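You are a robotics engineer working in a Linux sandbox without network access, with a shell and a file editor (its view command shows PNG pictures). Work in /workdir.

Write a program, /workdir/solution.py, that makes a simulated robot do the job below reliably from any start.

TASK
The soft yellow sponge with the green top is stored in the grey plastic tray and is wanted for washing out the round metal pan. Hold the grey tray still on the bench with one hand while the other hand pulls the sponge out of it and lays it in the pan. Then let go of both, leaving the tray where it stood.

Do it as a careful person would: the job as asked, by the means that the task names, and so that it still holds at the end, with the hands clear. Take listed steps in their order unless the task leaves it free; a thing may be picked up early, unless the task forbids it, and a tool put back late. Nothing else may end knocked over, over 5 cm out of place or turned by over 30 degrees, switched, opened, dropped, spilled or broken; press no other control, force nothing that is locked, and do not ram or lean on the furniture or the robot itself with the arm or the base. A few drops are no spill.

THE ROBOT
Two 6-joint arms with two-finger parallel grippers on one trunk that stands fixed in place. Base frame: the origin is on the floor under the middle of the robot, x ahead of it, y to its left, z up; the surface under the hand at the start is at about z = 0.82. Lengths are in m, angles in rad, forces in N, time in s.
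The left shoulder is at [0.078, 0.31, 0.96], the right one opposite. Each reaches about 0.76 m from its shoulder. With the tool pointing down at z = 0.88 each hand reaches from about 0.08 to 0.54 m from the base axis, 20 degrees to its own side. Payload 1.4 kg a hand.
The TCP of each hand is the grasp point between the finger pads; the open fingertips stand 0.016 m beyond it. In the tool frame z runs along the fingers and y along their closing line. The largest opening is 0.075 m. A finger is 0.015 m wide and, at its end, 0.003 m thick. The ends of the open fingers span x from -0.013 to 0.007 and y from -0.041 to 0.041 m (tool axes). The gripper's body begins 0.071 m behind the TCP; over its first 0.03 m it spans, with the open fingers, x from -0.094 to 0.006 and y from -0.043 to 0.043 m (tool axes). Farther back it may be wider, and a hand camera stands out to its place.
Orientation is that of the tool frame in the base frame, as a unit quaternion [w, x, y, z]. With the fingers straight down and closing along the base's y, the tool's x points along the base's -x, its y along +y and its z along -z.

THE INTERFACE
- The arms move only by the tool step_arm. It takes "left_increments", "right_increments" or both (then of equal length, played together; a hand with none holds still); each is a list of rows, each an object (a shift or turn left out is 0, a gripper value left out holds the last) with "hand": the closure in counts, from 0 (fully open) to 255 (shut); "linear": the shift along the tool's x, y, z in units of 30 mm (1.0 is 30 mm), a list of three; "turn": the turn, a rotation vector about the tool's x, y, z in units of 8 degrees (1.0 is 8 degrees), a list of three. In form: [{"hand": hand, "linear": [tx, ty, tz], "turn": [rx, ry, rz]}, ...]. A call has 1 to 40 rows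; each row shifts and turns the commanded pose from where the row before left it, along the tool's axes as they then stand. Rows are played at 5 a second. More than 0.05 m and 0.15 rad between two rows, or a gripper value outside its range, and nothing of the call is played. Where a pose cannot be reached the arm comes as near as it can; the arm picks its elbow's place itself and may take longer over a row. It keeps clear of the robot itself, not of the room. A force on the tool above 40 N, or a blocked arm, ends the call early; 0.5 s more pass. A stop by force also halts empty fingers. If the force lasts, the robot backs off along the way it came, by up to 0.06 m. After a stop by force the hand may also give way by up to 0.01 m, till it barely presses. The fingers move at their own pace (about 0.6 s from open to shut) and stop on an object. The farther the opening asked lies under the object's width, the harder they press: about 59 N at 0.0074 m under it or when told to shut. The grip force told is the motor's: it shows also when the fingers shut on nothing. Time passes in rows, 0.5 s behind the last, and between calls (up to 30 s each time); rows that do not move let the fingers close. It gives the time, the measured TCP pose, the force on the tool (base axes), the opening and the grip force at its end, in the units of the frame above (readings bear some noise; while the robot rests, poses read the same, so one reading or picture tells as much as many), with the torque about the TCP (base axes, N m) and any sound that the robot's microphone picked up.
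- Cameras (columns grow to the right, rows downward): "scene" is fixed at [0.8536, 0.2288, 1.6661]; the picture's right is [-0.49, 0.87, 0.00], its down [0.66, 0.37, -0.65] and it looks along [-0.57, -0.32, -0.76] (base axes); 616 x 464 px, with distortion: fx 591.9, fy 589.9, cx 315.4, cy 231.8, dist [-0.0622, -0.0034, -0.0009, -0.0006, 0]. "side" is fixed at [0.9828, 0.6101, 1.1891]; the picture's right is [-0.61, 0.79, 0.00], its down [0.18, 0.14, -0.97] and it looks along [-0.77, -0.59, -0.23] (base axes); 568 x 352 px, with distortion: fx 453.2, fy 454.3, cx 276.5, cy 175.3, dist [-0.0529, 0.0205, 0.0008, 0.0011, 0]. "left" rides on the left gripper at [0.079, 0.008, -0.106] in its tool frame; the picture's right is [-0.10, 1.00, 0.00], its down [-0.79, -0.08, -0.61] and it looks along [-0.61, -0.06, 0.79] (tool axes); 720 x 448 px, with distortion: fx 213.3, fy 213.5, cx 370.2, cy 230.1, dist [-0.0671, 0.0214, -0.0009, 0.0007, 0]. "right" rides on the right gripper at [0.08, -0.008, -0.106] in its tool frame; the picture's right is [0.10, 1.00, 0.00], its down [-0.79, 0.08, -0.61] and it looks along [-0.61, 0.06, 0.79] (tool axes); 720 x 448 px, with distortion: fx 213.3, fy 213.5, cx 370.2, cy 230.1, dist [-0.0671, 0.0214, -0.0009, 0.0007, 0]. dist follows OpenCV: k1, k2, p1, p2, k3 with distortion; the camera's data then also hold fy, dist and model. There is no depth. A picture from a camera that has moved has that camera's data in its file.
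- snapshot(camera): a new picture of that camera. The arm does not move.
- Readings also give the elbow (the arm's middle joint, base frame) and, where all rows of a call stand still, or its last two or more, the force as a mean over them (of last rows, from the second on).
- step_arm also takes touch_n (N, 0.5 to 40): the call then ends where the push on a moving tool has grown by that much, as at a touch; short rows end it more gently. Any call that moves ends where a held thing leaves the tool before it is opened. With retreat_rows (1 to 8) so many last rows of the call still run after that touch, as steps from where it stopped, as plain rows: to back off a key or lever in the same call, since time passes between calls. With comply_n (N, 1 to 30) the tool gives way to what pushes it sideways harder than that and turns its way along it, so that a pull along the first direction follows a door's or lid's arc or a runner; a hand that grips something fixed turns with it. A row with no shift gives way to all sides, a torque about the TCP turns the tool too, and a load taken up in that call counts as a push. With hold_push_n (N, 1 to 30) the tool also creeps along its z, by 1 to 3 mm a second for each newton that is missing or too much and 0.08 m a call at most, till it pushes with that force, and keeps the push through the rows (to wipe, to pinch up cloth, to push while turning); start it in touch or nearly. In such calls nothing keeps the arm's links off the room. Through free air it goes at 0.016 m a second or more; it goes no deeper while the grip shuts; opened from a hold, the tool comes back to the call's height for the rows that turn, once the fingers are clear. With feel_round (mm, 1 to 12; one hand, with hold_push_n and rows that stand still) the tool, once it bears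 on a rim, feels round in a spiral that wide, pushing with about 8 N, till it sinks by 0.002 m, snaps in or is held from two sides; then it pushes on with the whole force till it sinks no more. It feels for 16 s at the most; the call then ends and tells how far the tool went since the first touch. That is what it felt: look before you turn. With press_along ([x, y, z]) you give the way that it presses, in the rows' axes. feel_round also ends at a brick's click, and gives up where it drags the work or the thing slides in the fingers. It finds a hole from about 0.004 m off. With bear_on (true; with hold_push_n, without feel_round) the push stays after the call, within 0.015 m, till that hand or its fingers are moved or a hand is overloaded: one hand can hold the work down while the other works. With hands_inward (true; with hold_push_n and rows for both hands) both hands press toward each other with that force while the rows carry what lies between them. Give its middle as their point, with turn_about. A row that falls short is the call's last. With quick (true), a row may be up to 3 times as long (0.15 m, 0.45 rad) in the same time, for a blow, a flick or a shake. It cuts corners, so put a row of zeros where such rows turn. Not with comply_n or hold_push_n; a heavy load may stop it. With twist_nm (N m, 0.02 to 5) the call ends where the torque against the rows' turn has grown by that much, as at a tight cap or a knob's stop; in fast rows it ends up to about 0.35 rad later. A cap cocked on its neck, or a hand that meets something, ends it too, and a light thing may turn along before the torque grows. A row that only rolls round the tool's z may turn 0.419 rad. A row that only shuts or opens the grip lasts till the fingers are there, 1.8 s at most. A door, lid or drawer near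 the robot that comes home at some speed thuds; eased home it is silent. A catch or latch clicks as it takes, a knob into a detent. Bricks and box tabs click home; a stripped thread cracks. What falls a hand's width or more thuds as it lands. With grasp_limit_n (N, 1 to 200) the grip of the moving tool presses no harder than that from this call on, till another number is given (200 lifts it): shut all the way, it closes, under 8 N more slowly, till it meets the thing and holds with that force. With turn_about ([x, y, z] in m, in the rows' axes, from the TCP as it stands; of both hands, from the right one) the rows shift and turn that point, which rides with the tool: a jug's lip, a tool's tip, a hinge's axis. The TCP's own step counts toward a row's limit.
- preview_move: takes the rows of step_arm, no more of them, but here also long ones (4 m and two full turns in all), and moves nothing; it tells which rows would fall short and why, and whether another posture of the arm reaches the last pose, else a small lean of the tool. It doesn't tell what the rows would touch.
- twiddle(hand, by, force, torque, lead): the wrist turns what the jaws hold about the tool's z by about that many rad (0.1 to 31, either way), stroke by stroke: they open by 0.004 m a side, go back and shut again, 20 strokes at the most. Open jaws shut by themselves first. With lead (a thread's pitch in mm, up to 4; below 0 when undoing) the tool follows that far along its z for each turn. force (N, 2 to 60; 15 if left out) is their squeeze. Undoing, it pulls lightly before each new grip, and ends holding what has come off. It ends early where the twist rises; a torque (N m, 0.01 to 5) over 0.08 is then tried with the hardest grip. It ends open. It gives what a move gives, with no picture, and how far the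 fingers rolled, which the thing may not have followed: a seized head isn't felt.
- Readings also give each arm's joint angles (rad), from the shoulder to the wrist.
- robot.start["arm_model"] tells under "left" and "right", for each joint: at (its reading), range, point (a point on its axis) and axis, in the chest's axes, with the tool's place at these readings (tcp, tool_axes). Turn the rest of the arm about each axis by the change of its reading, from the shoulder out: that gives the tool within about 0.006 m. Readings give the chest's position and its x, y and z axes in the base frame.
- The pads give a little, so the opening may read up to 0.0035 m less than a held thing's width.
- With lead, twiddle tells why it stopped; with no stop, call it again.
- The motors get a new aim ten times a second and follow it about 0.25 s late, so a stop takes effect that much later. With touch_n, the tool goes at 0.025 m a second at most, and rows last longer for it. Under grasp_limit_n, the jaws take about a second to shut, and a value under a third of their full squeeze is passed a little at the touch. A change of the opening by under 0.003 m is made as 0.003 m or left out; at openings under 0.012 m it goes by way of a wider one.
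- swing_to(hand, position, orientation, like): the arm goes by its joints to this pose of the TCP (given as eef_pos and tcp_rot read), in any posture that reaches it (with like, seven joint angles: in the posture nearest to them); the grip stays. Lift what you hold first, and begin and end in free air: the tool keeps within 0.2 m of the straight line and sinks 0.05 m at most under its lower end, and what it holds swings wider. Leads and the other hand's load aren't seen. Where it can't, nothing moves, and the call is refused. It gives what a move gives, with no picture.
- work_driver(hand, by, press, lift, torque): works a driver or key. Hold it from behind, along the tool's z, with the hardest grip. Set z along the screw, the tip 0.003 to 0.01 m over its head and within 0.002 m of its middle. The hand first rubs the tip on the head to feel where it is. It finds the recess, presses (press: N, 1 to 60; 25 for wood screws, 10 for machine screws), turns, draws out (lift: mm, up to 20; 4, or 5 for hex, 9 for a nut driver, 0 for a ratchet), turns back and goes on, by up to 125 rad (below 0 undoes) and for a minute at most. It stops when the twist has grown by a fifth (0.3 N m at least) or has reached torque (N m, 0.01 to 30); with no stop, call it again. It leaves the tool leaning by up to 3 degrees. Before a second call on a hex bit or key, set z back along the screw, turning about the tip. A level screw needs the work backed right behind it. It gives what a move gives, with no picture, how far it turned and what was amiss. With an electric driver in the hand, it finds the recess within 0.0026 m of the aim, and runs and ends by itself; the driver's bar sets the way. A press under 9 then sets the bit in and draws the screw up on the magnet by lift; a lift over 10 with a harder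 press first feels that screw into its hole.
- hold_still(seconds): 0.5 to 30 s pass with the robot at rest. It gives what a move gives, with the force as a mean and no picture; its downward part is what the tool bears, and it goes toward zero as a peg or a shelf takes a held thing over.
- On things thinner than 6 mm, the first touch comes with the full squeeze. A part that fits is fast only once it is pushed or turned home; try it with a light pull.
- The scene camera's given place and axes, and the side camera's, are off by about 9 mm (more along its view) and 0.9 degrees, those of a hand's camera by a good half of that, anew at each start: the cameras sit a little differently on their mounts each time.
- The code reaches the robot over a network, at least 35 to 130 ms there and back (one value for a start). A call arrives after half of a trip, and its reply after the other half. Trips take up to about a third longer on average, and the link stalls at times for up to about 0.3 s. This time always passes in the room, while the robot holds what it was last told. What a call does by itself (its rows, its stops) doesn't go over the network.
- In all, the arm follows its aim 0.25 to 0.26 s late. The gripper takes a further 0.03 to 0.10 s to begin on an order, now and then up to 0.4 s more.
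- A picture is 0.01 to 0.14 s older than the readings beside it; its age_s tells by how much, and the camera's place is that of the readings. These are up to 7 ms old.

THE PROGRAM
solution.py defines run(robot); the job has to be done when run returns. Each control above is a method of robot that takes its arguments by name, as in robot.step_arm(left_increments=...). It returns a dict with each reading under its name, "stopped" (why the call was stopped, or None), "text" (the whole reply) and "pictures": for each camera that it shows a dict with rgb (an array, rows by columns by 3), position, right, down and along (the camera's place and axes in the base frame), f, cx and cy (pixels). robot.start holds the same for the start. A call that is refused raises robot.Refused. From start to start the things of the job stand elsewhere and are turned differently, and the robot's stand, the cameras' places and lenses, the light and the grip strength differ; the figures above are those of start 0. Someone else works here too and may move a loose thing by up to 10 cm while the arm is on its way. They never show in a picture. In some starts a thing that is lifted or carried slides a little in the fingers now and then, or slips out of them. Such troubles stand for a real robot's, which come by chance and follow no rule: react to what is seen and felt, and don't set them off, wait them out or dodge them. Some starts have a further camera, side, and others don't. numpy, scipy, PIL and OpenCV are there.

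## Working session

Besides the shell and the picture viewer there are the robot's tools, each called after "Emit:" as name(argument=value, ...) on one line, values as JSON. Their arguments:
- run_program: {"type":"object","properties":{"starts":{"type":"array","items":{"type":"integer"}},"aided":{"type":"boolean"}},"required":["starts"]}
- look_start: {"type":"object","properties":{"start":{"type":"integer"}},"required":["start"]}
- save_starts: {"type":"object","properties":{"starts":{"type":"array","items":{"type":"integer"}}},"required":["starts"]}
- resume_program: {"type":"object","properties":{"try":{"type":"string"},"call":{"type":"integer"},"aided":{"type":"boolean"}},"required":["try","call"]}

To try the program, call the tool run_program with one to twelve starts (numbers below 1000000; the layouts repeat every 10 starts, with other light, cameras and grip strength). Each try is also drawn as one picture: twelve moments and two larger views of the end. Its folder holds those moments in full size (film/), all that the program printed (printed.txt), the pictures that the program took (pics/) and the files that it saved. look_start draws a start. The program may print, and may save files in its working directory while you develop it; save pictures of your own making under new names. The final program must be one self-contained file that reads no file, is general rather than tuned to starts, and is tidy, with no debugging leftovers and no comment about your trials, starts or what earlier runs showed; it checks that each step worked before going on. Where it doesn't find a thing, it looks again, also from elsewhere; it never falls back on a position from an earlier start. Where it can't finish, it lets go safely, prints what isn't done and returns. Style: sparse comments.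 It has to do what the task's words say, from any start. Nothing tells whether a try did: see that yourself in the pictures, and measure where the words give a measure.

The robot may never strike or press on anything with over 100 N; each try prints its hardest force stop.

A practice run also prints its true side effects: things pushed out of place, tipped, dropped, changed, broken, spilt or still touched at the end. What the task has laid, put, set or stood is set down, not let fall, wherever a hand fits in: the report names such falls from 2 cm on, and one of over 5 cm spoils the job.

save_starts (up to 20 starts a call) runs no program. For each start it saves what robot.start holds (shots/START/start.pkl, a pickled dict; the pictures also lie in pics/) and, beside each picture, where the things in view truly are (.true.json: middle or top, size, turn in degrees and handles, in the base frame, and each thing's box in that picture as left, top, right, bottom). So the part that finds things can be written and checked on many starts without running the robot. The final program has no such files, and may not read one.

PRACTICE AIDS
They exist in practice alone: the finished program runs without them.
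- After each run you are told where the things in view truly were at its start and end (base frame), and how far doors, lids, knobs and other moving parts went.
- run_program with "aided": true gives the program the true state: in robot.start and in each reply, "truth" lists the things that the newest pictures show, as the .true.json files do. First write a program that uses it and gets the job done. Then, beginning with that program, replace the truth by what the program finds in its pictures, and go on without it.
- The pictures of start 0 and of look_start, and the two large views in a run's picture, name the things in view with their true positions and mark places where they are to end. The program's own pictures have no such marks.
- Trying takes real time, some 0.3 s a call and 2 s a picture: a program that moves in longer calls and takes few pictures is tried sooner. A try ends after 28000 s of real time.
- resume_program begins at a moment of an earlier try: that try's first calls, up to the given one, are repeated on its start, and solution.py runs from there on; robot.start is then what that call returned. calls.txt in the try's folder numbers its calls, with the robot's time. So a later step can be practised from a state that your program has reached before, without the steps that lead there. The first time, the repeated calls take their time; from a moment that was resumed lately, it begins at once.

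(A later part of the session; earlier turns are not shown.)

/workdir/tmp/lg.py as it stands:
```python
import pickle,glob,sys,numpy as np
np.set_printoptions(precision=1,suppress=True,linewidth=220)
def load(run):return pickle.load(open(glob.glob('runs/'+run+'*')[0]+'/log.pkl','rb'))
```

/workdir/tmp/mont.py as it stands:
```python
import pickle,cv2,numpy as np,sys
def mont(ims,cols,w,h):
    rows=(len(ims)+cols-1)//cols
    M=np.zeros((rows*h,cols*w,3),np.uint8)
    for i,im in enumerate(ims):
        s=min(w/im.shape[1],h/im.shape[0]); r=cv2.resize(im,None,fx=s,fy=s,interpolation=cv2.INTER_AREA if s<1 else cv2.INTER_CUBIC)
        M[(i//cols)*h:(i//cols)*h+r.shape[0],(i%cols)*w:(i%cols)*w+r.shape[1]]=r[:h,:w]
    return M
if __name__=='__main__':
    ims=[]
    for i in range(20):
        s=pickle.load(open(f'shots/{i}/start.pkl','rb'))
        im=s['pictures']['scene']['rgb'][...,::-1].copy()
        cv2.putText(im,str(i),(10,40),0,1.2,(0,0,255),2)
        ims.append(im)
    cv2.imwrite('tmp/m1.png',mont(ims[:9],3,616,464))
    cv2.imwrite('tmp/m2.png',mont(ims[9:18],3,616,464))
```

```bash
cd /workdir && cat src/b_robot.py src/c_job.py
```

```text
def tool(heading, tilt, roll=0.0):
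    """Tool axes with the fingers down, then swung ahead by tilt and to the left by roll (degrees)."""
    return Rotation.from_euler("ZXY", [heading, *np.radians([roll, -tilt])]).as_matrix() @ np.diag([-1.0, 1, -1])


def block(*spans):
    axes = (np.linspace(a, b, int((b - a) / 0.009) + 2) for a, b in spans)
    grid = np.stack(np.meshgrid(*axes, indexing="ij"), -1)
    shell = np.ones(grid.shape[:3], bool)
    shell[1:-1, 1:-1, 1:-1] = False
    return grid[shell]


def tube(a, b, radius):
    u, v = np.linalg.svd([np.subtract(b, a)])[2][1:]
    ring = radius * np.array([np.cos(t) * u + np.sin(t) * v for t in np.arange(14) * np.pi / 7])
    return np.vstack([ring + middle for middle in np.linspace(a, b, int(np.linalg.norm(np.subtract(b, a)) / 0.012) + 2)])


def finger(opening, side):
    slices = []
    for z in np.linspace(FINGER_TIP, -0.056, 13):
        back, thickness = finger_section(z)
        slices += [[x, side * (opening / 2 + y), z]
                   for x in np.linspace(back, FINGER_FRONT, int(-back / 0.008) + 2) for y in (0, thickness)]
    return np.array(slices)


def fingers(opening):
    return np.vstack([finger(opening, 1), finger(opening, -1)])


WRIST = np.array([-0.044, 0.0, -0.166])
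PLATE = block((-0.096, 0.006), (-0.043, 0.043), (-0.080, -0.057))
BODY = [PLATE, block((-0.096, -0.070), (-0.016, 0.016), (-0.105, -0.080)),
        tube((-0.044, 0, -0.080), (-0.044, 0, -0.200), 0.030),
        tube((-0.015, 0, -0.125), (0.075, 0, -0.125), 0.008)]


class Arm:
    """The kinematics of one arm, in the frame of its readings."""

    def __init__(self, start, side):
        model = start["arm_model"][side]
        chest = Pose(start["chest position"], np.array(start["chest axes"]).T)
        self.used = np.linalg.norm(model["axis"], axis=1) > 0.5
        self.home, self.range, points, axes = (np.array(model[k])[self.used] for k in ("at", "range", "point", "axis"))
        self.range[2, 0] = 0.5  # the elbow stays bent
        self.points, self.axes = chest.place(points), axes @ chest.axes.T
        self.axes /= np.linalg.norm(self.axes, axis=1, keepdims=True)
        self.tcp = Pose(chest.place(model["tcp"]),
                        Rotation.from_matrix(chest.axes @ np.array(model["tool_axes"]).T).as_matrix())

    def chain(self, joints):
        link, points, axes = Pose(np.zeros(3), np.eye(3)), [], []
        for point, axis, swing in zip(self.points, self.axes, turn(self.axes * (joints - self.home)[:, None])):
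            points.append(link.place(point))
            axes.append(link.axes @ axis)
            link = link.carry(Pose(point - swing @ point, swing))
        return link.carry(self.tcp), np.array(points), np.array(axes)

    def solve(self, goal, joints, margin=0.0):
        """The joint angles that come nearest to a pose, and by how much they miss it."""
        for _ in range(25):
            pose, points, axes = self.chain(joints)
            shift, rotation = pose.way_to(goal)
            miss = np.r_[shift, 0.2 * rotation]
            if np.linalg.norm(miss) < 5e-5:
                break
            slopes = np.vstack([np.cross(axes, pose.at - points).T, 0.2 * axes.T])
            step = slopes.T @ np.linalg.solve(slopes @ slopes.T + 1e-4 * np.eye(6), miss)
            joints = np.clip(joints + step * min(1, 0.5 / np.abs(step).max()), *(self.range + [margin, -margin]).T)
        return joints, np.linalg.norm(miss)

    def links(self, joints):
        pose, points, axes = self.chain(joints)
        wrist = pose.place(WRIST)
        outward = (points[4] - wrist) / np.linalg.norm(points[4] - wrist)
        return np.vstack([tube(wrist + 0.03 * outward, wrist + 0.095 * outward, 0.033),
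                          tube(points[3] - 0.04 * axes[3], points[3] + 0.04 * axes[3], 0.033),
                          tube(points[3], points[2], 0.03)])


class Setback(Exception):
    """A step did not work; it may be tried again."""


class Hand:
    """Moves one hand. Its poses are the readings, corrected by what its camera has seen."""

    LAG = np.array([3, 12, 8.5, 6.5, 6.5, 4]) * 1e-3

    def __init__(self, robot, side, state):
        self.robot, self.side, self.state = robot, side, state
        self.sign = 1 if side == "left" else -1
        self.arm = Arm(robot.start, side)
        self.shift, self.lean = np.zeros(3), np.eye(3)
        self.aim, self.sense, self.bias = self.reading, np.zeros(6), np.zeros(6)
        camera = block((0.070, 0.100), (-0.012, 0.012), (-0.138, -0.106)) + [0, 0.008 * self.sign, 0]
        self.body = BODY + [camera]
        self.mount_camera(View(robot.start["pictures"][side]))

    def mount_camera(self, view):
        """Finds where the camera really sits on the hand, from its picture of the open fingers."""
        hand = self.reading
        guesses = sweep(view, fingers_model, hand, 0.018, heights=np.arange(-6, 7) * 0.003, step=0.003, keep=4)
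        fit = best(refine(view, fingers_model, guess, [0.004] * 3 + [0.007] * 3, (4, 3, 2, 2)) for guess in guesses)
        self.camera = (fit if fit.score > 0.5 else hand).relative(Pose(view.eye, view.axes.T))

    @property
    def reading(self):
        w, x, y, z = self.state[self.side + "_tcp_rot"]
        return Pose(self.state[self.side + "_eef_pos"], Rotation.from_quat([x, y, z, w]).as_matrix())

    @property
    def pose(self):
        reading = self.reading
        return Pose(reading.at + self.shift, self.lean @ reading.axes)

    @property
    def joints(self):
        return np.array(self.state[self.side + "_joint angles"])[self.arm.used]

    @property
    def opening(self):
        return self.state[self.side + "_grip_width"]

    @property
    def squeeze(self):
        return self.state[self.side + "_grip_force"]

    def as_read(self, pose):
        return Pose(pose.at - self.shift, self.lean.T @ pose.axes)

    def correct(self, seen, true):
        """Corrects the hand's pose so that a thing seen at one pose stands at the other."""
        pose, reading = true.carry(seen.relative(self.pose)), self.reading
        self.shift, self.lean = pose.at - reading.at, pose.axes @ reading.axes.T

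    def posture(self, pose):
        """Joint angles for a pose, or None if it is near the end of the arm's reach."""
        joints, miss = self.arm.solve(self.as_read(pose), self.arm.home, margin=0.06)
        return joints if miss < 0.001 and joints[2] > 0.72 else None

    def shape(self, opening):
        return np.vstack([fingers(opening)] + self.body)

    def links(self, joints):
        reading = self.arm.chain(joints)[0]
        return Pose(reading.at + self.shift, self.lean @ reading.axes).place(reading.local(self.arm.links(joints)))

    def hide_in(self, view, own):
        parts = [finger(self.opening, 1), finger(self.opening, -1)] + ([PLATE] if own else self.body)
        for part in parts:
            view.hide(self.pose.place(part), 4 if own else 8)

    def view(self):
        view = View(self.robot.snapshot(camera=self.side)["pictures"][self.side])
        camera = self.pose.carry(self.camera)
        view.eye, view.axes = camera.at, camera.axes.T
        self.hide_in(view, own=True)
        return view

    def play(self, rows, **options):
        for first in range(0, len(rows), 40):
            self.state.update(self.robot.step_arm(**{self.side + "_increments": rows[first:first + 40]}, **options))
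            if self.state["stopped"]:
                self.aim, self.sense, self.bias = self.reading, np.zeros(6), np.zeros(6)
                raise Setback(f"the {self.side} hand was stopped: {self.state['stopped']}")

    def grip(self, opening, force=200):
        self.play([{"hand": int(round(255 * (1 - opening / OPEN)))}] + [{}] * (8 if force < 200 else 2),
                  grasp_limit_n=force)

    def move(self, *goals, pace=0.022, free=True):
        """Goes straight from pose to pose; each joint's aim leads it by what its friction holds it back."""
        pose = self.reading
        joints = turned = self.arm.solve(pose, self.joints)[0]
        rows = []
        for goal in map(self.as_read, goals):
            shift, rotation = pose.way_to(goal)
            count = int(max(np.linalg.norm(shift) / pace, np.linalg.norm(rotation) / (4 * pace))) + 1
            for part in np.arange(1, count + 1) / count:
                joints = self.arm.solve(pose.moved(part * shift, part * rotation), joints)[0]
                moving = np.abs(joints - turned) > 0.002
                self.sense = np.where(moving, np.sign(joints - turned), self.sense)
                turned = np.where(moving, joints, turned)
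                aim = joints + self.bias + self.sense * self.LAG
                rows += self.rows_to(self.arm.chain(aim)[0])
            pose = goal
        self.play(rows + [{}] * 2)
        if free:
            self.bias += np.clip(joints - self.arm.solve(self.reading, joints)[0], -0.012, 0.012)

    def rows_to(self, aim):
        shift, rotation = self.aim.way_to(aim)
        count = int(max(np.linalg.norm(shift) / 0.045, np.linalg.norm(rotation) / 0.14)) + 1
        rows = []
        for _ in range(count):
            rows.append({"linear": (shift @ self.aim.axes / count / 0.03).tolist(),
                         "turn": (np.degrees(rotation) @ self.aim.axes / count / 8).tolist()})
            self.aim = self.aim.moved(shift / count, rotation / count)
        return rows

    def miss(self, goal):
        shift, rotation = self.pose.way_to(goal)
        return max(np.linalg.norm(shift), 0.1 * np.linalg.norm(rotation))

    def settle(self, goal, tolerance=0.0015):
        for _ in range(3):
            if self.miss(goal) > tolerance:
                self.move(goal, pace=0.01)


def slab_gap(points, middle, half):
    over = np.abs(points - middle) - half
    return np.min(np.linalg.norm(np.maximum(over, 0), axis=1) + np.minimum(over.max(axis=1), 0))


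WALL_NORMALS = np.array([[1.0, 0, 0], [0, 1, 0], [-1, 0, 0], [0, -1, 0]])
WALL_LINE = np.r_[TRAY - TRAY_WALL / 2, 0]


def tray_gap(points, tray, but=None):
    local = tray.local(points)
    return min(slab_gap(local, normal * WALL_LINE + UP * TRAY_RIM / 2,
                        (1 - np.abs(normal)) * WALL_LINE + [TRAY_WALL / 2, TRAY_WALL / 2, TRAY_RIM / 2])
               for wall, normal in enumerate(WALL_NORMALS) if wall != but)


def sponge_gap(points, sponge):
    return slab_gap(sponge.local(points), UP * SPONGE_HEIGHT / 2, np.r_[SPONGE, SPONGE_HEIGHT / 2])


def pan_gap(points, pan):
    x, y, z = (points - pan.at).T
    wall = np.interp(z, [0, PAN_RIM], [PAN_RADIUS - 0.006, PAN_RADIUS - 0.001])
    return np.min(np.hypot(np.hypot(x, y) - wall, np.maximum(z - PAN_RIM, 0))) - 0.001


def tips_at(x, y, z, axes, opening):
    """The pose over a point at which the lowest fingertip is at height z."""
    return Pose([x, y, z - (fingers(opening) @ axes.T)[:, 2].min()], axes)


PINCH_OPENING, PINCH_DEPTH, PINCH_FORCE = 0.021, 0.015, 12
GRASP_HEIGHT, GRASP_FORCE, RELEASE_OPENING = 0.008, 7, 0.070


class Option:
    """A hand's pose for a step, the shifts that lead out from it, and the room that the arm takes up there."""

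    def __init__(self, pose, exits, cloud, merit):
        self.pose, self.exits, self.cloud, self.merit = pose, exits, cloud, merit


def reachable(hand, pose, exits, opening, merit):
    postures = []
    for shift in [0] + exits:
        postures.append(hand.posture(pose.moved(shift)))
        if postures[-1] is None:
            return []
    merit += 0.015 * min(min(joints[2] for joints in postures), 1.0)
    return [Option(pose, exits, np.vstack([pose.place(hand.shape(opening)), hand.links(postures[0])]), merit)]


def pinches(hand, tray, sponge, pan):
    """Ways to take the tray by one of its walls."""
    options, shape = [], hand.shape(PINCH_OPENING)
    for (wall, normal), way, spot, tilt in itertools.product(enumerate(WALL_NORMALS), (1, -1), (-1, 1), (15, 35, 48, 56)):
        along = way * np.cross(UP, normal)
        point = tray.place(normal * WALL_LINE + spot * along * (WALL_LINE - 0.026))
        axes = tool(np.arctan2(*(tray.axes @ along)[1::-1]), tilt)
        pose = tips_at(*point[:2], BENCH + TRAY_RIM - PINCH_DEPTH, axes, PINCH_OPENING)
        points = pose.place(shape)
        gap = min(tray_gap(points, tray, but=wall), sponge_gap(points, sponge) + 0.004,
                  pan_gap(points, pan) - 0.01, points[:, 2].min() - BENCH - 0.008)
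        if gap > 0.002:
            options += reachable(hand, pose, [0.03 * UP, 0.08 * UP], TRAY_WALL, 0.5 * min(gap, 0.008))
    return options


def grasps(hand, tray, sponge, pan):
    """Ways to take the sponge across its width that leave room to lay it in the pan."""
    options, shape = [], hand.shape(OPEN)
    for offset, tilt in itertools.product((-0.02, -0.01, 0, 0.01, 0.02), (8, 15, 22, 29, 36, 44)):
        laid = tips_at(offset, 0, GRASP_HEIGHT + TRAY_FLOOR, tool(0, tilt), OPEN)
        room = pan_gap(laid.place(hand.shape(RELEASE_OPENING)), level(0.002, 0, 0))
        for way, roll in itertools.product((0, np.pi), (0, -5 * hand.sign, -9 * hand.sign)):
            frame = sponge.carry(level(0, 0, 0, way))
            pose = frame.carry(tips_at(offset, 0, GRASP_HEIGHT, tool(0, tilt, roll), OPEN))
            rise = frame.axes @ [0.2, -np.tan(np.radians(roll)), 1] * 0.036
            points = pose.place(shape)
            gap = min(tray_gap(points, tray), pan_gap(points, pan))
            if gap > 0.001 and room > 0.003:
                merit = min(gap, 0.008) + min(room, 0.012) - 0.25 * abs(offset) - 0.0002 * abs(roll)
                options += reachable(hand, pose, [rise, rise + [0, 0.012 * hand.sign, 0.02]], OPEN, merit)
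    return options


def pair_up(holds, takes):
    """The pinch and the grasp that are best together, with the two hands well apart."""
    pairs = []
    for hold in holds:
        tree = cKDTree(hold.cloud)
        for take in takes:
            swept = np.vstack([take.cloud + shift for shift in [0] + take.exits])
            gap = min(tree.query(swept, distance_upper_bound=0.025)[0].min(), 0.025)
            if gap > 0.006:
                pairs.append((gap + hold.merit + take.merit, gap, hold, take))
    if not pairs:
        raise Setback("the hands cannot both get at the tray")
    return max(pairs, key=lambda pair: pair[0])[1:]
```

```bash
cd /workdir && cat src/d_flow.py src/z_debug.py; cat tmp/rp.py tmp/vm.py; ls runs shots tmp
```

```text
LOOSE = [0.02, 0.02, 0.02, 0.08, 0.08, 0.1]
UPRIGHT = [0.01, 0.01, 0.02, 0, 0, 0.1]
WIDE = (24, 16, 10, 6, 4, 3, 2)
ORIGIN = Pose(np.zeros(3), np.eye(3))
SPONGE_CORNERS = np.array(list(itertools.product(*[(-half, half) for half in SPONGE], (0, SPONGE_HEIGHT))))


def find_sponge(view, spread, z=BENCH + TRAY_FLOOR):
    fits = [refine(view, sponge_model, patch, spread) for patch in green_patches(view, z)]
    return best(fit for fit in fits if greenness(view, fit) > 0.8)


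def find(view, model, guess, spread, reach, yaws=(0.0,), heights=(0.0,), keep=4):
    return best(refine(view, model, pose, spread, (5, 4, 3, 2, 2))
                for pose in sweep(view, model, guess, reach, yaws, heights, keep=keep))


def find_tray(view, guess, inside):
    """Fits the tray with the sponge in it; gives the tray's pose and the sponge's pose in the tray."""
    def with_sponge(tray):
        shifted = refine(view, stored_model(inside), tray, [0.01, 0.01, 0, 0, 0, 0.1], WIDE)
        lying = tray.relative(shifted.carry(inside)) if shifted.score > 0.6 else inside
        return refine(view, filled_model(lying), tray, LOOSE, (3, 2, 2)), lying

    guesses = [guess]
    sponge = find_sponge(view, LOOSE)
    if sponge.score > 0.4:
        yaw = guess.yaw + wrap(sponge.yaw - guess.carry(inside).yaw)
        guesses.append(level(*sponge.at[:2], BENCH, yaw))
    starts = guesses + [refine(view, stored_model(inside), pose, LOOSE, WIDE) for pose in guesses]
    fits = [with_sponge(refine(view, model, pose, LOOSE)) for pose in starts for model in (filled_model(inside), tray_model)]
    if max(fit.score for fit, _ in fits) < 0.85:
        fits += [with_sponge(find(view, model, pose, LOOSE, 0.03, (-0.1, 0, 0.1), np.arange(-2, 3) * 0.012))
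                 for pose in guesses for model in (filled_model(inside), tray_model)]
    return max(fits, key=lambda fit: fit[0].score - 3 * apart(fit[1], inside))


def on_bench(view, seen):
    """Slides a pose that was seen from afar along the line of sight till it stands on the bench."""
    x, y, _ = view.eye + (seen.at - view.eye) * (BENCH - view.eye[2]) / (seen.at[2] - view.eye[2])
    return level(x, y, BENCH, seen.yaw)


def apart(a, b):
    """How far the rim of a thing of the tray's size has gone between two poses."""
    shift, rotation = a.way_to(b)
    return np.linalg.norm(shift) + TRAY[0] * np.linalg.norm(rotation)


class Job:
    def __init__(self, robot):
        self.robot, self.state = robot, dict(robot.start)
        self.hands = [Hand(robot, side, self.state) for side in ("left", "right")]

    def view(self, hand):
        view = hand.view()
        self.hands[hand is self.hands[0]].hide_in(view, own=False)
        return view

    def scene(self):
        return View(self.robot.snapshot(camera="scene")["pictures"]["scene"])

    def survey(self):
        view = self.scene()
        sponge = find_sponge(view, UPRIGHT)
        tray = find(view, tray_model, sponge.moved(-TRAY_FLOOR * UP), UPRIGHT, 0.03, np.arange(-3, 4) * 0.1)
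        pan = find(view, pan_model, level(0.4, 0), UPRIGHT, 0.5, keep=5)
        note("survey", sponge, tray, pan)
        if min(sponge.score, tray.score, pan.score) < 0.5:
            raise Setback("the scene camera does not show the sponge, the tray and the pan")
        self.tray, self.pan = on_bench(view, tray), on_bench(view, pan)
        self.sponge = self.tray.moved(TRAY_FLOOR * UP)
        self.holder, self.taker = self.hands[::1 if self.pan.at[1] < self.tray.at[1] else -1]

    def level_by(self, hand, seen):
        """Corrects the hand's height and lean by a thing that stands on the bench; gives that thing's pose."""
        upright = turn(turn_between(seen.axes, level(0, 0, 0, seen.yaw).axes))
        x, y, _ = hand.pose.at + upright @ (seen.at - hand.pose.at)
        true = level(x, y, BENCH, seen.yaw)
        hand.correct(seen, true)
        return true

    def see_tray(self, hand):
        """The holder's look places the tray; the taker's look corrects the taker."""
        view = self.view(hand)
        seen, inside = find_tray(view, self.tray, self.tray.relative(self.sponge))
        note("tray", hand, view, seen, seen.carry(inside))
        if seen.score < 0.6:
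            raise Setback("the tray is not in view")
        if hand is self.holder:
            self.tray = self.level_by(hand, seen)
        else:
            hand.correct(seen, self.tray)
        self.sponge = self.tray.carry(inside)

    def see_held(self, view):
        """Checks that the sponge is in the fingers, finds how it sits there, and masks it."""
        hand = self.taker
        seen = refine(view, ends_model, hand.pose.carry(self.held), [0.008, 0.003, 0.005, 0.05, 0.12, 0.05])
        note("sponge", hand, view, seen, _t(seen.relative(hand.pose)), _t(self.held.relative(ORIGIN)), hand.opening, hand.squeeze)
        if seen.score > 0.5:
            self.held = hand.pose.relative(seen)
        view.hide(hand.pose.carry(self.held).place(SPONGE_CORNERS))

    def see_pan(self, view):
        spread = [0.02, 0.02, 0.01, 0.03, 0.03, 0]
        seen = refine(view, pan_model, self.pan, spread)
        if seen.score < 0.8:
            seen = best([seen, find(view, pan_model, self.pan, spread, 0.13, heights=(-0.012, 0, 0.012))])
        note("pan", self.taker, view, seen)
        if seen.score < 0.55:
            raise Setback("the pan is not in view")
        self.pan = self.level_by(self.taker, seen)

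    def stand_by(self):
        """Brings both hands to where their cameras overlook the tray."""
        goals = {hand: Pose(self.tray.at + [-0.04, 0.115 * hand.sign, 0.16], tool(0, 30)) for hand in self.hands}
        for hand in sorted(goals, key=lambda hand: hand.sign * (hand.pose.at[1] - goals[hand].at[1])):
            hand.move(goals[hand], pace=0.03)

    def hold_tray(self):
        self.survey()
        hand = self.holder
        self.stand_by()
        self.see_tray(hand)
        self.see_tray(self.taker)
        gap, hold, take = pair_up(pinches(hand, self.tray, self.sponge, self.pan),
                                  grasps(self.taker, self.tray, self.sponge, self.pan))
        note("plan", gap, self.tray.relative(hold.pose), self.tray.relative(take.pose), take.exits[0])
        planned, pinch = self.tray, self.tray.relative(hold.pose)
        low, high = hold.exits
        hand.grip(PINCH_OPENING)
        for shift in (high + 0.02 * UP, high - 0.01 * UP):
            hand.move(self.tray.carry(pinch).moved(shift))
            self.see_tray(hand)
            if apart(planned, self.tray) > 0.035:
                raise Setback("the tray has moved")
        goal = self.tray.carry(pinch)
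        hand.move(goal.moved(low), pace=0.012)
        hand.settle(goal.moved(low))
        hand.move(goal, pace=0.008, free=False)
        note("at", hand, goal)
        hand.grip(0, 6)
        note('at', hand, goal)
        hand.grip(0, PINCH_FORCE)
        note("at", hand, goal)
        if not (0.002 < hand.opening < 0.006 and hand.squeeze > 3):
            raise Setback("the fingers have missed the tray's wall")

    def take_sponge(self):
        hand, holder = self.taker, self.holder
        self.see_tray(hand)
        hold = Option(holder.pose, [], np.vstack([holder.pose.place(holder.shape(TRAY_WALL)), holder.links(holder.joints)]), 0)
        gap, _, take = pair_up([hold], grasps(hand, self.tray, self.sponge, self.pan))
        note("plan", gap, self.tray.relative(hold.pose), self.tray.relative(take.pose), take.exits[0])
        grasp, (low, high) = self.sponge.relative(take.pose), take.exits
        for shift in (high + [0, 0.025 * hand.sign, 0.015], high):
            hand.move(self.sponge.carry(grasp).moved(shift))
            self.see_tray(hand)
        goal = self.sponge.carry(grasp)
        hand.move(goal.moved(low), pace=0.012)
        hand.settle(goal.moved(low))
        hand.move(goal, pace=0.008, free=False)
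        note("at", hand, goal)
        hand.grip(0, GRASP_FORCE)
        note("at", hand, goal)
        self.held = hand.pose.relative(self.sponge)
        self.see_held(self.view(hand))
        hand.move(goal.moved(low), goal.moved(high), pace=0.01)
        note("at", hand, goal.moved(high))

    def lay_sponge(self):
        hand = self.taker

        def over(shift):
            return level(*(self.pan.at + shift), self.sponge.yaw).carry(self.held.relative(ORIGIN))

        for shift in ([0, -0.08 * hand.sign, 0.068], [0, 0, 0.068]):
            hand.move(over(shift))
            view = self.view(hand)
            self.see_held(view)
            self.see_pan(view)
        hand.settle(over(0.06 * UP))
        goal = over(PAN_FLOOR * UP)
        hand.move(goal, pace=0.008, free=False)
        note("at", hand, goal)
        hand.grip(RELEASE_OPENING)
        hand.move(goal.moved(0.08 * UP), pace=0.012)
        note("snap", self, hand)

    def let_go(self):
        hand = self.holder
        hand.grip(PINCH_OPENING)
        hand.move(hand.pose.moved(0.07 * UP), pace=0.012)


def run(robot):
    job = Job(robot)
    try:
        job.hold_tray()
        job.take_sponge()
        job.lay_sponge()
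        job.let_go()
    except Setback as trouble:
        print(trouble)
        note("setback", trouble)
        note("snap", job, job.taker)
        note("scene", job.scene())


import pickle as _pk
_LOG = []
_R = {}
np.set_printoptions(precision=1, suppress=True, linewidth=220)


def _p(p):
    return f"{p.at * 1000} r{np.degrees(Rotation.from_matrix(p.axes).as_rotvec())} s{p.score:.2f}"


def _t(p):
    return f"{p.at * 1000} {Rotation.from_matrix(p.axes @ np.diag([-1., 1, -1])).as_euler('ZXY', degrees=True)}"


def _draw(im, v, t, model, col):
    for u in v.project(t.place(model(t.local(v.eye))[0])):
        cv2.circle(im, tuple(int(k) for k in np.rint((u + .5) * 2 - .5)), 1, col, -1)


def _save(tag, v, items):
    im = cv2.resize(np.clip(v.rgb[..., ::-1], 0, 255).astype(np.uint8), None, fx=2, fy=2, interpolation=cv2.INTER_CUBIC)
    for c in cv2.findContours(v.hidden, cv2.RETR_LIST, cv2.CHAIN_APPROX_NONE)[0]:
        cv2.polylines(im, [c * 2], True, (255, 255, 0), 1)
    for t, m, col in items:
        _draw(im, v, t, m, col)
    _R['n'] = _R.get('n', 0) + 1
    cv2.putText(im, f"{_R['n']} {tag}", (330, 60), 0, 1.2, (0, 0, 255), 2)
    cv2.imwrite(f"v{_R['n']:02d}_{tag}.jpg", im)
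    return _R['n']


def _say(*a):
    _R.setdefault('out', []).append(' '.join(str(x) for x in a))


def note(tag, *a):
    if tag == 'survey':
        _say(tag, *map(_p, a))
    elif tag == 'tray':
        h, v, seen, sp = a
        n = _save(tag, v, [(seen, tray_model, (0, 0, 255)), (sp, sponge_model, (255, 0, 255))])
        _say(n, tag, h.side[0], _p(seen), '| sp', seen.relative(sp).at[:2] * 1000, '%.1f' % np.degrees(seen.relative(sp).yaw))
    elif tag == 'pan':
        h, v, seen = a[:3]
        n = _save(tag, v, [(seen, pan_model, (0, 0, 255))] + [(x, sponge_model, (255, 0, 255)) for x in a[3:]])
        _say(n, tag, h.side, _p(seen), *map(_p, a[3:]))
    elif tag == 'sponge':
        h, v, seen = a[:3]
        n = _save(tag, v, [(seen, sponge_model, (255, 0, 255))])
        _say(n, tag, h.side, _p(seen), *a[3:])
    elif tag == 'plan':
        _say(tag, '%.1f' % (a[0] * 1000), _t(a[1]), _t(a[2]), a[3] * 1000)
    elif tag == 'at':
        h, g = a
        s, r = g.way_to(h.pose)
        _say(tag, h.side, s * 1000, np.degrees(r), 'F', np.array(h.state[h.side + '_contact_force']), 'w %.1f' % (h.opening * 1000), h.state[h.side + '_grip_force'])
    elif tag == 'scene':
        _say(_save(tag, a[0], []), 'scene')
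    elif tag == 'snap':
        j, h = a
        _say(_save(tag, j.view(h), []), 'snap')
    else:
        _say(tag, *a)


class _Spy:
    def __init__(self, robot):
        self.r, self.start, self.Refused = robot, robot.start, robot.Refused
        self.truth = {}
        self.see(robot.start)

    def see(self, x):
        for t in x.get('truth') or []:
            if t['name'] in ('parts tray', 'sponge', 'soil pan'):
                c = np.array(t['centre'])
                if t['name'] not in self.truth or np.linalg.norm(c - self.truth[t['name']]) > 0.0015:
                    self.truth[t['name']] = c
                    _say('   TRUTH', t['name'], c * 1000, t.get('yaw', ''), t.get('tilt', ''), t.get('top_z', ''))

    def __getattr__(self, name):
        def call(**k):
            x = getattr(self.r, name)(**k)
            _LOG.append((name, k, {n: v for n, v in x.items() if n != 'arm_model'}))
            self.see(x)
            if name != 'snapshot':
                odd = [l[:160] for l in x['text'].split('\n') if not re.match(r'(left|right|clock|chest)', l) and l.strip()]
                if x.get('stopped') or odd:
                    _say('   TEXT', x.get('clock'), odd)
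            return x
        return call


import re
_run = run


def run(robot):
    try:
        _run(_Spy(robot))
    finally:
        _pk.dump((robot.start, _LOG), open('log.pkl', 'wb'))
        open('notes.txt', 'w').write('\n'.join(_R.get('out', [])) + '\n')
import sys;sys.path.insert(0,'tmp')
from lg import *
exec(''.join(open(f).read() for f in sorted(glob.glob('src/[a-d]_*.py'))))
exec(open('src/z_debug.py').read().split('class _Spy')[0])
from mont import mont
class Rb:
    def __init__(s,start):s.start=start
    def snapshot(s,camera):return s.x
def views(run):
    s,L=load(run);rb=Rb(s);st=dict(s);H={k:Hand(rb,k,st) for k in('left','right')}
    for n,k,x in L:
        if n!='snapshot':st.update(x);continue
        if k['camera'] in H:
            rb.x=x;yield H[k['camera']],H[k['camera']].view(),x
import sys,glob,cv2;sys.path.insert(0,'tmp')
from mont import mont
run=glob.glob('runs/'+sys.argv[1]+'*')[0];ns=[int(x) for x in sys.argv[2:]]
fs=sorted(glob.glob(run+'/v*.jpg'))
if ns:fs=[f for f in fs if int(f.split('/v')[-1][:2]) in ns]
ims=[cv2.imread(f) for f in fs];ims=[i[0:800,300:1180] if i.shape[1]==1440 else i for i in ims]
c=3 if len(ims)>4 else 2;w=600 if c==3 else 800
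cv2.imwrite('tmp/m1.png',mont(ims,c,w,int(w*800/880)))
runs:
002_start0
003_start0
003_start1
004_start0
004_start13
004_start4
005_start0
006_start0
007_start0
008_start0
009_start0
009_start1
009_start2
009_start3
010_start2
010_start3
010_start4
010_start5
010_start6
010_start7

shots:
0
1
10
11
12
13
14
15
16
17
18
19
2
3
4
5
6
7
8
9

tmp:
build.sh
cam.py
err.pkl
g.py
kin.py
lag.py
lg.py
m1.png
m2.png
mont.py
p1.py
p2.py
rp.py
search.py
search2.py
src
t1.py
t2.py
t3.py
t4.py
t5.py
t6.py
t7.py
t8.py
t9.py
v.py
vm.py
z.py
```

```bash
cd /workdir && cat runs/010_start2/notes.txt; echo; cat runs/010_start3/notes.txt; ls runs/010_start2 runs/010_start2/film; cat tmp/lg.py tmp/mont.py; cat runs/010_start3/calls.txt | head -50
```

```text
   TRUTH parts tray [397.  70. 840.] 0.0 0 
   TRUTH sponge [398.  70. 840.]   0.856
   TRUTH soil pan [ 400. -136.  845.] 137.0 0 
survey [409.7  88.6 817.6] r[-0.   0.  -1.3] s1.00 [404.8  91.7 803.5] r[-0. -0. -0.] s0.79 [ 411.  -119.4  808.5] r[-0. -0.  0.] s0.87
1 tray l [392.5  71.3 812.3] r[ 1.1  2.3 -0.5] s0.99 | sp [ 1.3 -1.1] -1.0
2 tray r [411.1  87.8 832. ] r[ 3.  -2.  -4.4] s0.98 | sp [ 1.3 -0.4] -1.0
plan 18.5 [-73.5  27.5  38.9] [-90.   0. -56.] [ 1.3 -0.4 34.8] [-1.  9. -8.] [ 7.  -5.9 36. ]
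3 tray l [401.2  65.1 822.6] r[-0.  -1.4 -0.4] s0.90 | sp [ 1.7 -1.5] -1.0
4 tray l [397.9  65.8 820.5] r[-0.  -0.1  0.2] s0.84 | sp [ 1.9 -0.3] -1.0
at left [-0.6  0.2  0.3] [-0.1  0.2  0. ] F [0.1 1.  2.1] w 20.9 0.1
   TRUTH parts tray [395.  71. 840.] 1.0 0 
   TRUTH sponge [396.  79. 840.]   0.856
at left [-1.5  1.3 -2.1] [0.1 0.4 0.4] F [-0.3 -0.5  2.1] w 3.7 9.5
at left [-1.5  1.3 -2.1] [0.1 0.4 0.4] F [-0.1 -1.3  1.3] w 3.7 9.0
5 tray r [397.4  68.5 819.4] r[ 0.5 -0.2  0.3] s0.97 | sp [2.8 9.4] 8.2
setback the hands cannot both get at the tray
6 snap
7 scene

   TRUTH parts tray [430. 103. 840.] 0.0 0 
   TRUTH sponge [431. 103. 840.]   0.856
   TRUTH soil pan [ 401. -177.  845.] 103.0 0 
survey [421.5 113.1 824.7] r[-0.   0.  -2.9] s0.91 [416.5 119.3 811.7] r[-0.   0.  -1.6] s0.94 [ 391.4 -178.8  833.4] r[-0.  0. -0.] s0.92
1 tray l [435.7 102.  818.4] r[ 0.9 -0.2  0.7] s0.94 | sp [ 1.4 -1.2] -1.0
2 tray r [426.7  95.9 808. ] r[-2.6  2.2  2.5] s0.97 | sp [ 1.5 -0.3] -0.9
plan 10.7 [-47.5  53.5  38.9] [ -0.   0. -56.] [11.5 -0.4 35.1] [ -0.9   9.  -29. ] [ 7.2 -5.7 36. ]
3 tray l [433.8  97.6 820.6] r[-1.1  0.5  0.7] s0.93 | sp [ 1.3 -1.4] -0.9
4 tray l [435.4 102.2 820.2] r[-0.2  0.4  0.9] s0.82 | sp [ 0.9 -2.1] -1.5
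at left [-2.4 -1.   0. ] [ 0.1  0.2 -0.3] F [0.3 0.7 2.2] w 20.5 0.1
at left [-1.5 -1.2  0. ] [-0.3 -0.2 -0.1] F [-1.9  0.   1.2] w 3.9 7.7
at left [-1.5 -1.2  0. ] [-0.3 -0.2 -0.1] F [-2.3  1.   0.1] w 3.9 8.1
5 tray r [435.1  98.2 820.2] r[-0.4  0.   0.8] s0.95 | sp [1.1 0. ] -0.9
plan 11.9 [-49.   52.3  39. ] [ -0.1  -0.3 -56.2] [11.1 -0.1 35.1] [ -0.9   9.  -29. ] [ 7.2 -5.7 36. ]
6 tray r [436.8 100.6 820. ] r[ 0.4 -0.6  0.9] s0.99 | sp [1.2 0.5] -1.0
7 tray r [435.8 104.1 820.5] r[0.3 0.2 1.5] s0.93 | sp [ 0.1 -0.1] -1.3
at right [3.  1.9 1.2] [ 0.8 -0.6 -0.1] F [ 0.  -0.3  1.1] w 75.0 0.1
   TRUTH sponge [430. 107. 840.]   0.857
at right [ 2.4  3.  -0.5] [ 0.8 -0.5 -0.1] F [-2.4 -1.8  1.2] w 49.5 4.4
8 sponge right [434.9 105.  824.6] r[-2.9  0.5  0.2] s0.94 [13.6 -1.1 30.1] [ -0.6  12.6 -30. ] [12.4  3.  30.5] [ -0.    9.8 -29.5] 0.0495 4.4
   TRUTH sponge [434.  93. 892.]   0.911
at right [ 1.2  3.7 -1.9] [ 0.7 -0.2 -0.1] F [ 3.1  4.7 -1.4] w 46.2 4.2
   TRUTH sponge [384. -90. 909.]   0.927
9 sponge right [390.7 -91.4 889.6] r[-1.6 -0.8 -0. ] s0.97 [12.9 -3.  32.9] [ -1.2  14.4 -29.5] [13.6 -1.1 30.1] [ -0.6  12.6 -30. ] 0.0462 4.5
10 pan right [ 403.4 -174.9  819.9] r[ 0.8  0.5 -0. ] s0.99
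   TRUTH sponge [ 399. -175.  913.]   0.93
11 sponge right [ 405.4 -174.8  890.5] r[-0.3 -0.7 -0.4] s1.00 [12.5 -3.3 33.2] [ -1.2  14.7 -29.3] [12.9 -3.  32.9] [ -1.2  14.4 -29.5] 0.0462 4.3
12 pan right [ 404.  -176.4  817. ] r[-0.5 -0.1  0. ] s1.00
   TRUTH sponge [ 397. -177.  896.]   0.914
   TRUTH sponge [ 399. -177.  901.]   0.918
   TRUTH sponge [ 399. -175.  901.]   0.918
   TRUTH sponge [ 397. -178.  841.]   0.858
at right [-1.7 -0.9 -1.4] [-0.3 -0.  -0.2] F [-0.6 -0.3  2.5] w 46.2 4.5
   TRUTH sponge [ 395. -179.  840.]   0.856
13 snap
runs/010_start2:
calls.txt
film
film.png
log.pkl
notes.txt
pics
printed.txt
solution.py
v01_tray.jpg
v02_tray.jpg
v03_tray.jpg
v04_tray.jpg
v05_tray.jpg
v06_snap.jpg
v07_scene.jpg

runs/010_start2/film:
00_0s.png
01_0s.png
02_0s.png
03_5s.png
04_12s.png
05_12s.png
06_18s.png
07_18s.png
08_27s.png
09_30s.png
10_30s.png
11_30s.png
import pickle,glob,sys,numpy as np
np.set_printoptions(precision=1,suppress=True,linewidth=220)
def load(run):return pickle.load(open(glob.glob('runs/'+run+'*')[0]+'/log.pkl','rb'))
import pickle,cv2,numpy as np,sys
def mont(ims,cols,w,h):
    rows=(len(ims)+cols-1)//cols
    M=np.zeros((rows*h,cols*w,3),np.uint8)
    for i,im in enumerate(ims):
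        s=min(w/im.shape[1],h/im.shape[0]); r=cv2.resize(im,None,fx=s,fy=s,interpolation=cv2.INTER_AREA if s<1 else cv2.INTER_CUBIC)
        M[(i//cols)*h:(i//cols)*h+r.shape[0],(i%cols)*w:(i%cols)*w+r.shape[1]]=r[:h,:w]
    return M
if __name__=='__main__':
    ims=[]
    for i in range(20):
        s=pickle.load(open(f'shots/{i}/start.pkl','rb'))
        im=s['pictures']['scene']['rgb'][...,::-1].copy()
        cv2.putText(im,str(i),(10,40),0,1.2,(0,0,255),2)
        ims.append(im)
    cv2.imwrite('tmp/m1.png',mont(ims[:9],3,616,464))
    cv2.imwrite('tmp/m2.png',mont(ims[9:18],3,616,464))
1 0.2 s snapshot
2 2.9 s step_arm
3 5.7 s step_arm
4 5.7 s snapshot
5 6.0 s snapshot
6 10.2 s step_arm
7 12.4 s step_arm
8 12.4 s snapshot
9 14.0 s step_arm
10 14.1 s snapshot
11 16.2 s step_arm
12 17.4 s step_arm
13 18.6 s step_arm
14 19.7 s step_arm
15 21.5 s step_arm
16 24.9 s step_arm
17 27.2 s step_arm
18 27.3 s snapshot
19 30.2 s step_arm
20 30.3 s snapshot
21 31.9 s step_arm
22 31.9 s snapshot
23 33.5 s step_arm
24 34.6 s step_arm
25 35.8 s step_arm
26 37.0 s step_arm
27 39.0 s step_arm
28 43.3 s step_arm
29 43.4 s snapshot
30 45.8 s step_arm
31 48.5 s step_arm
32 48.6 s snapshot
33 50.4 s step_arm
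34 50.5 s snapshot
35 52.0 s step_arm
36 53.1 s step_arm
37 54.3 s step_arm
38 56.9 s step_arm
39 58.2 s step_arm
40 60.6 s step_arm
41 60.7 s snapshot
42 62.1 s step_arm
43 64.2 s step_arm
```

View /workdir/start0/pics/000_scene.png

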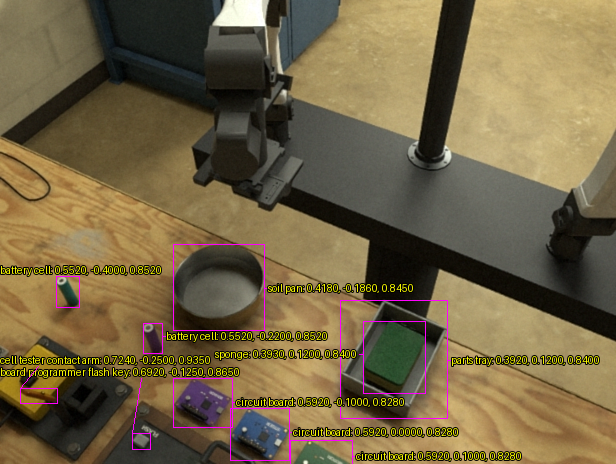

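```bash
cd /workdir && python tmp/vm.py 010_start2 3 4 5 7
```

```text
(no output)
```

View /workdir/tmp/m1.png

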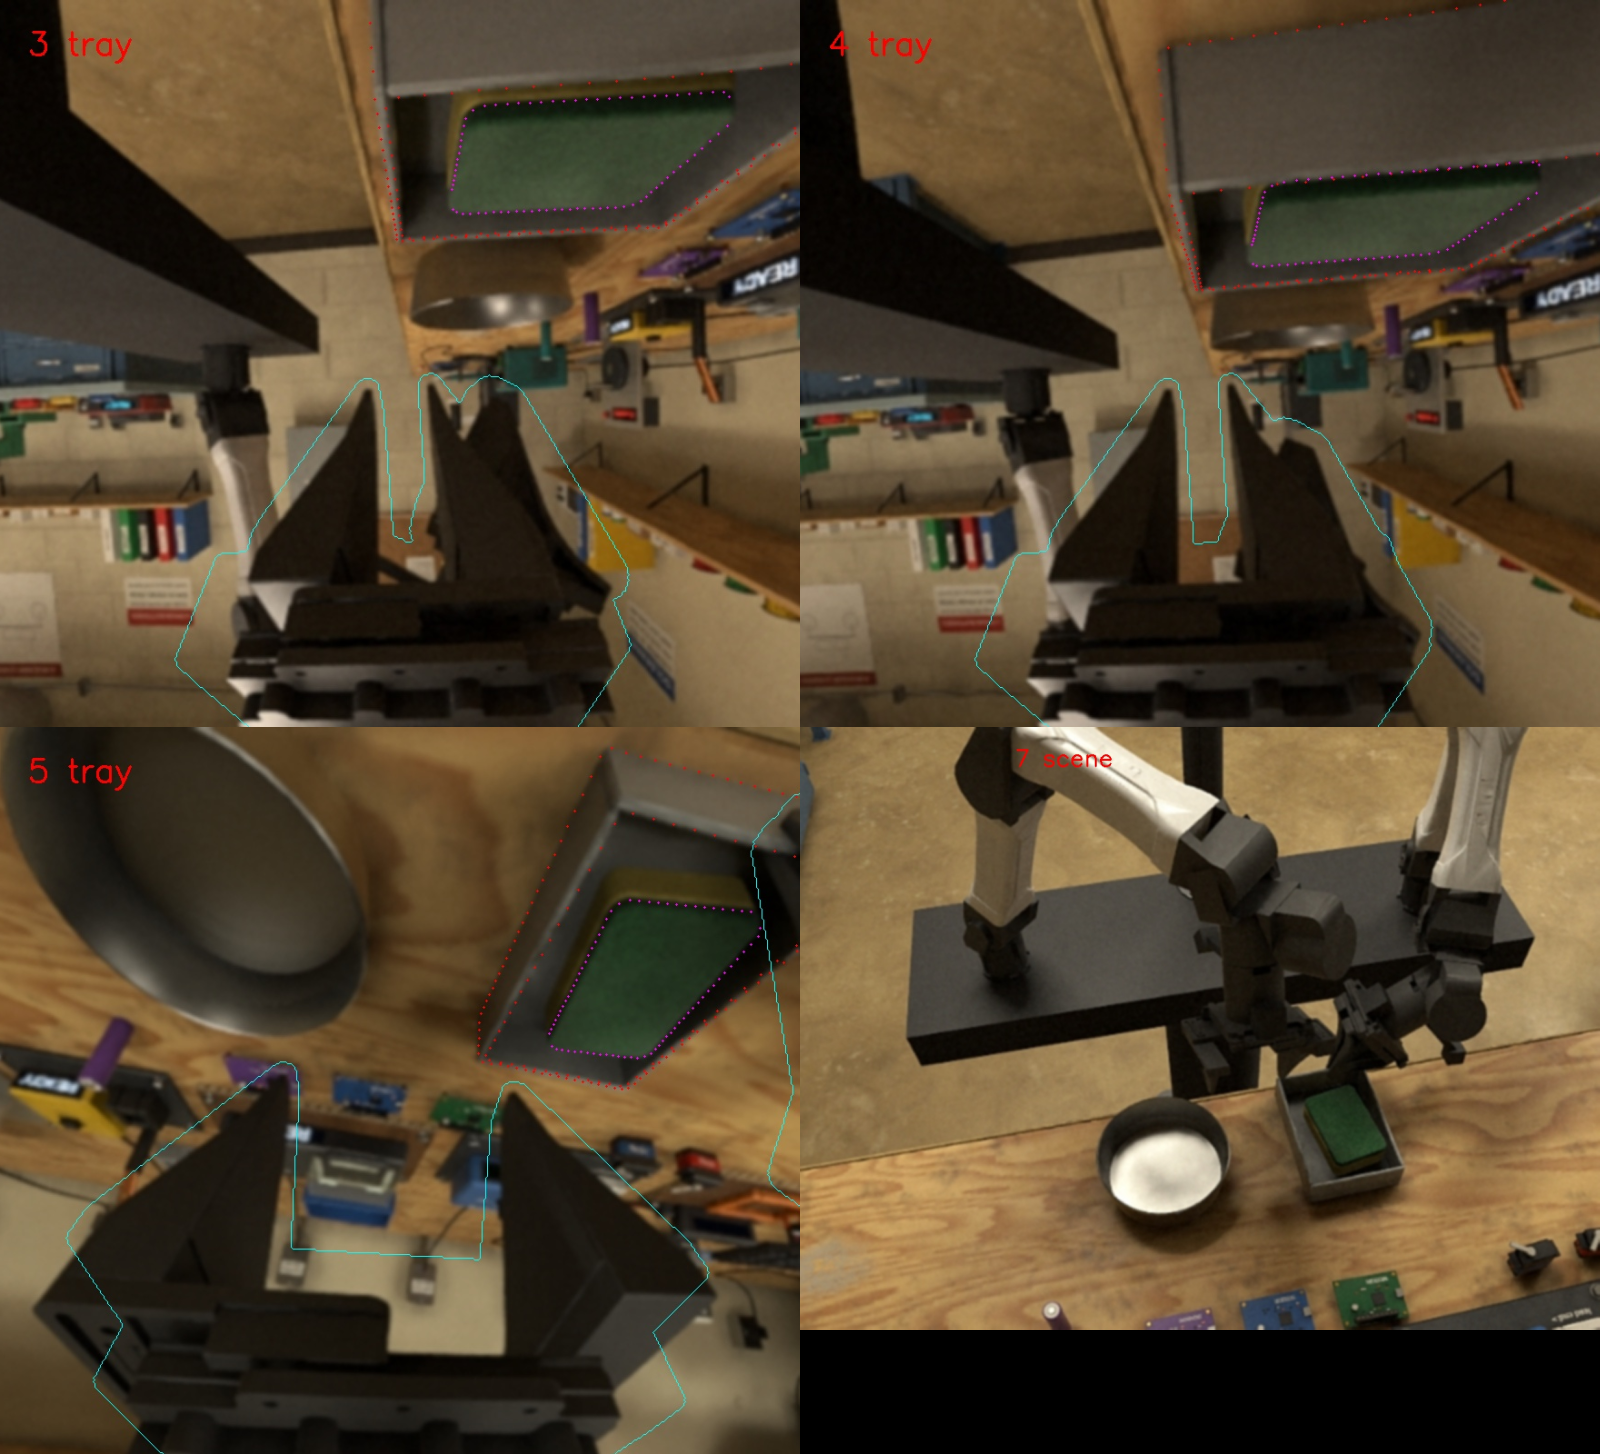

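```bash
cd /workdir && cat > tmp/q1.py <<'E'
import sys;sys.path.insert(0,'tmp')
from lg import *
import os
for run in sorted(os.listdir('runs')):
    if not os.path.exists(f'runs/{run}/log.pkl'):continue
    try:s,L=load(run)
    except Exception as e:print(run,e);continue
    print(run)
    last=None
    for n,k,x in L:
        tr={t['name']:np.array(t['centre'])*1000 for t in x.get('truth') or []}
        rows=k.get('left_increments') or []
        hs=[r.get('hand') for r in rows if 'hand' in r]
        if hs and hs[-1]>200: print('   ',hs,len(rows),k.get('grasp_limit_n'),x['left_grip_width'],x['left_grip_force'],(tr['sponge']-last['sponge']) if last and 'sponge' in tr else '',(tr['parts tray']-last['parts tray']) if last and 'parts tray' in tr else '')
        if 'sponge' in tr and 'parts tray' in tr:last=tr
E
python tmp/q1.py
```

```text
002_start0 too many values to unpack (expected 2)
003_start0 too many values to unpack (expected 2)
003_start1 too many values to unpack (expected 2)
004_start0 too many values to unpack (expected 2)
004_start13 too many values to unpack (expected 2)
004_start4 too many values to unpack (expected 2)
005_start0
006_start0
    [255] 8 12 0.0037 16.7 [0. 0. 0.] [0. 0. 0.]
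007_start0 too many values to unpack (expected 2)
008_start0
    [255] 8 12 0.0037 17.0 [-7. -7.  1.] [0. 0. 1.]
009_start0
    [228, 251] 4 None 0.0032 59.6 [-3. -5.  1.] [ 0. -1.  0.]
009_start1
    [228, 251] 4 None 0.0032 53.2 [-1. -1.  0.] [0. 0. 0.]
009_start2
    [228, 251] 4 None 0.0033 60.3 [4. 0. 0.] [0. 0. 0.]
009_start3
    [228, 251] 4 None 0.0032 50.7 [ 0. -1.  0.] [0. 0. 0.]
010_start2
    [255] 9 6 0.0037 9.5 [-2.  9.  0.] [-2.  1.  0.]
    [255] 9 12 0.0037 9.0 [0. 0. 0.] [0. 0. 0.]
010_start3
    [255] 9 6 0.0039 7.7 [ 0. -1.  0.] [0. 0. 0.]
    [255] 9 12 0.0039 8.1 [0. 0. 0.] [0. 0. 0.]
010_start4
    [255] 9 6 0.0038 8.3 [0. 0. 0.] [-1.  0.  0.]
    [255] 9 12 0.0038 9.1 [0. 0. 0.] [0. 0. 0.]
010_start5
    [255] 9 6 0.0039 8.1 [0. 1. 0.] [0. 3. 0.]
    [255] 9 12 0.0039 8.8 [0. 0. 0.] [0. 0. 0.]
010_start6
    [255] 9 6 0.0038 8.1 [0. 1. 1.] [1. 1. 0.]
    [255] 9 12 0.0038 8.7 [0. 0. 0.] [0. 0. 0.]
010_start7
    [255] 9 6 0.004 7.9 [-1. -1.  0.] [-2.  0.  0.]
    [255] 9 12 0.004 10.2 [0. 0. 0.] [0. 0. 0.]
```

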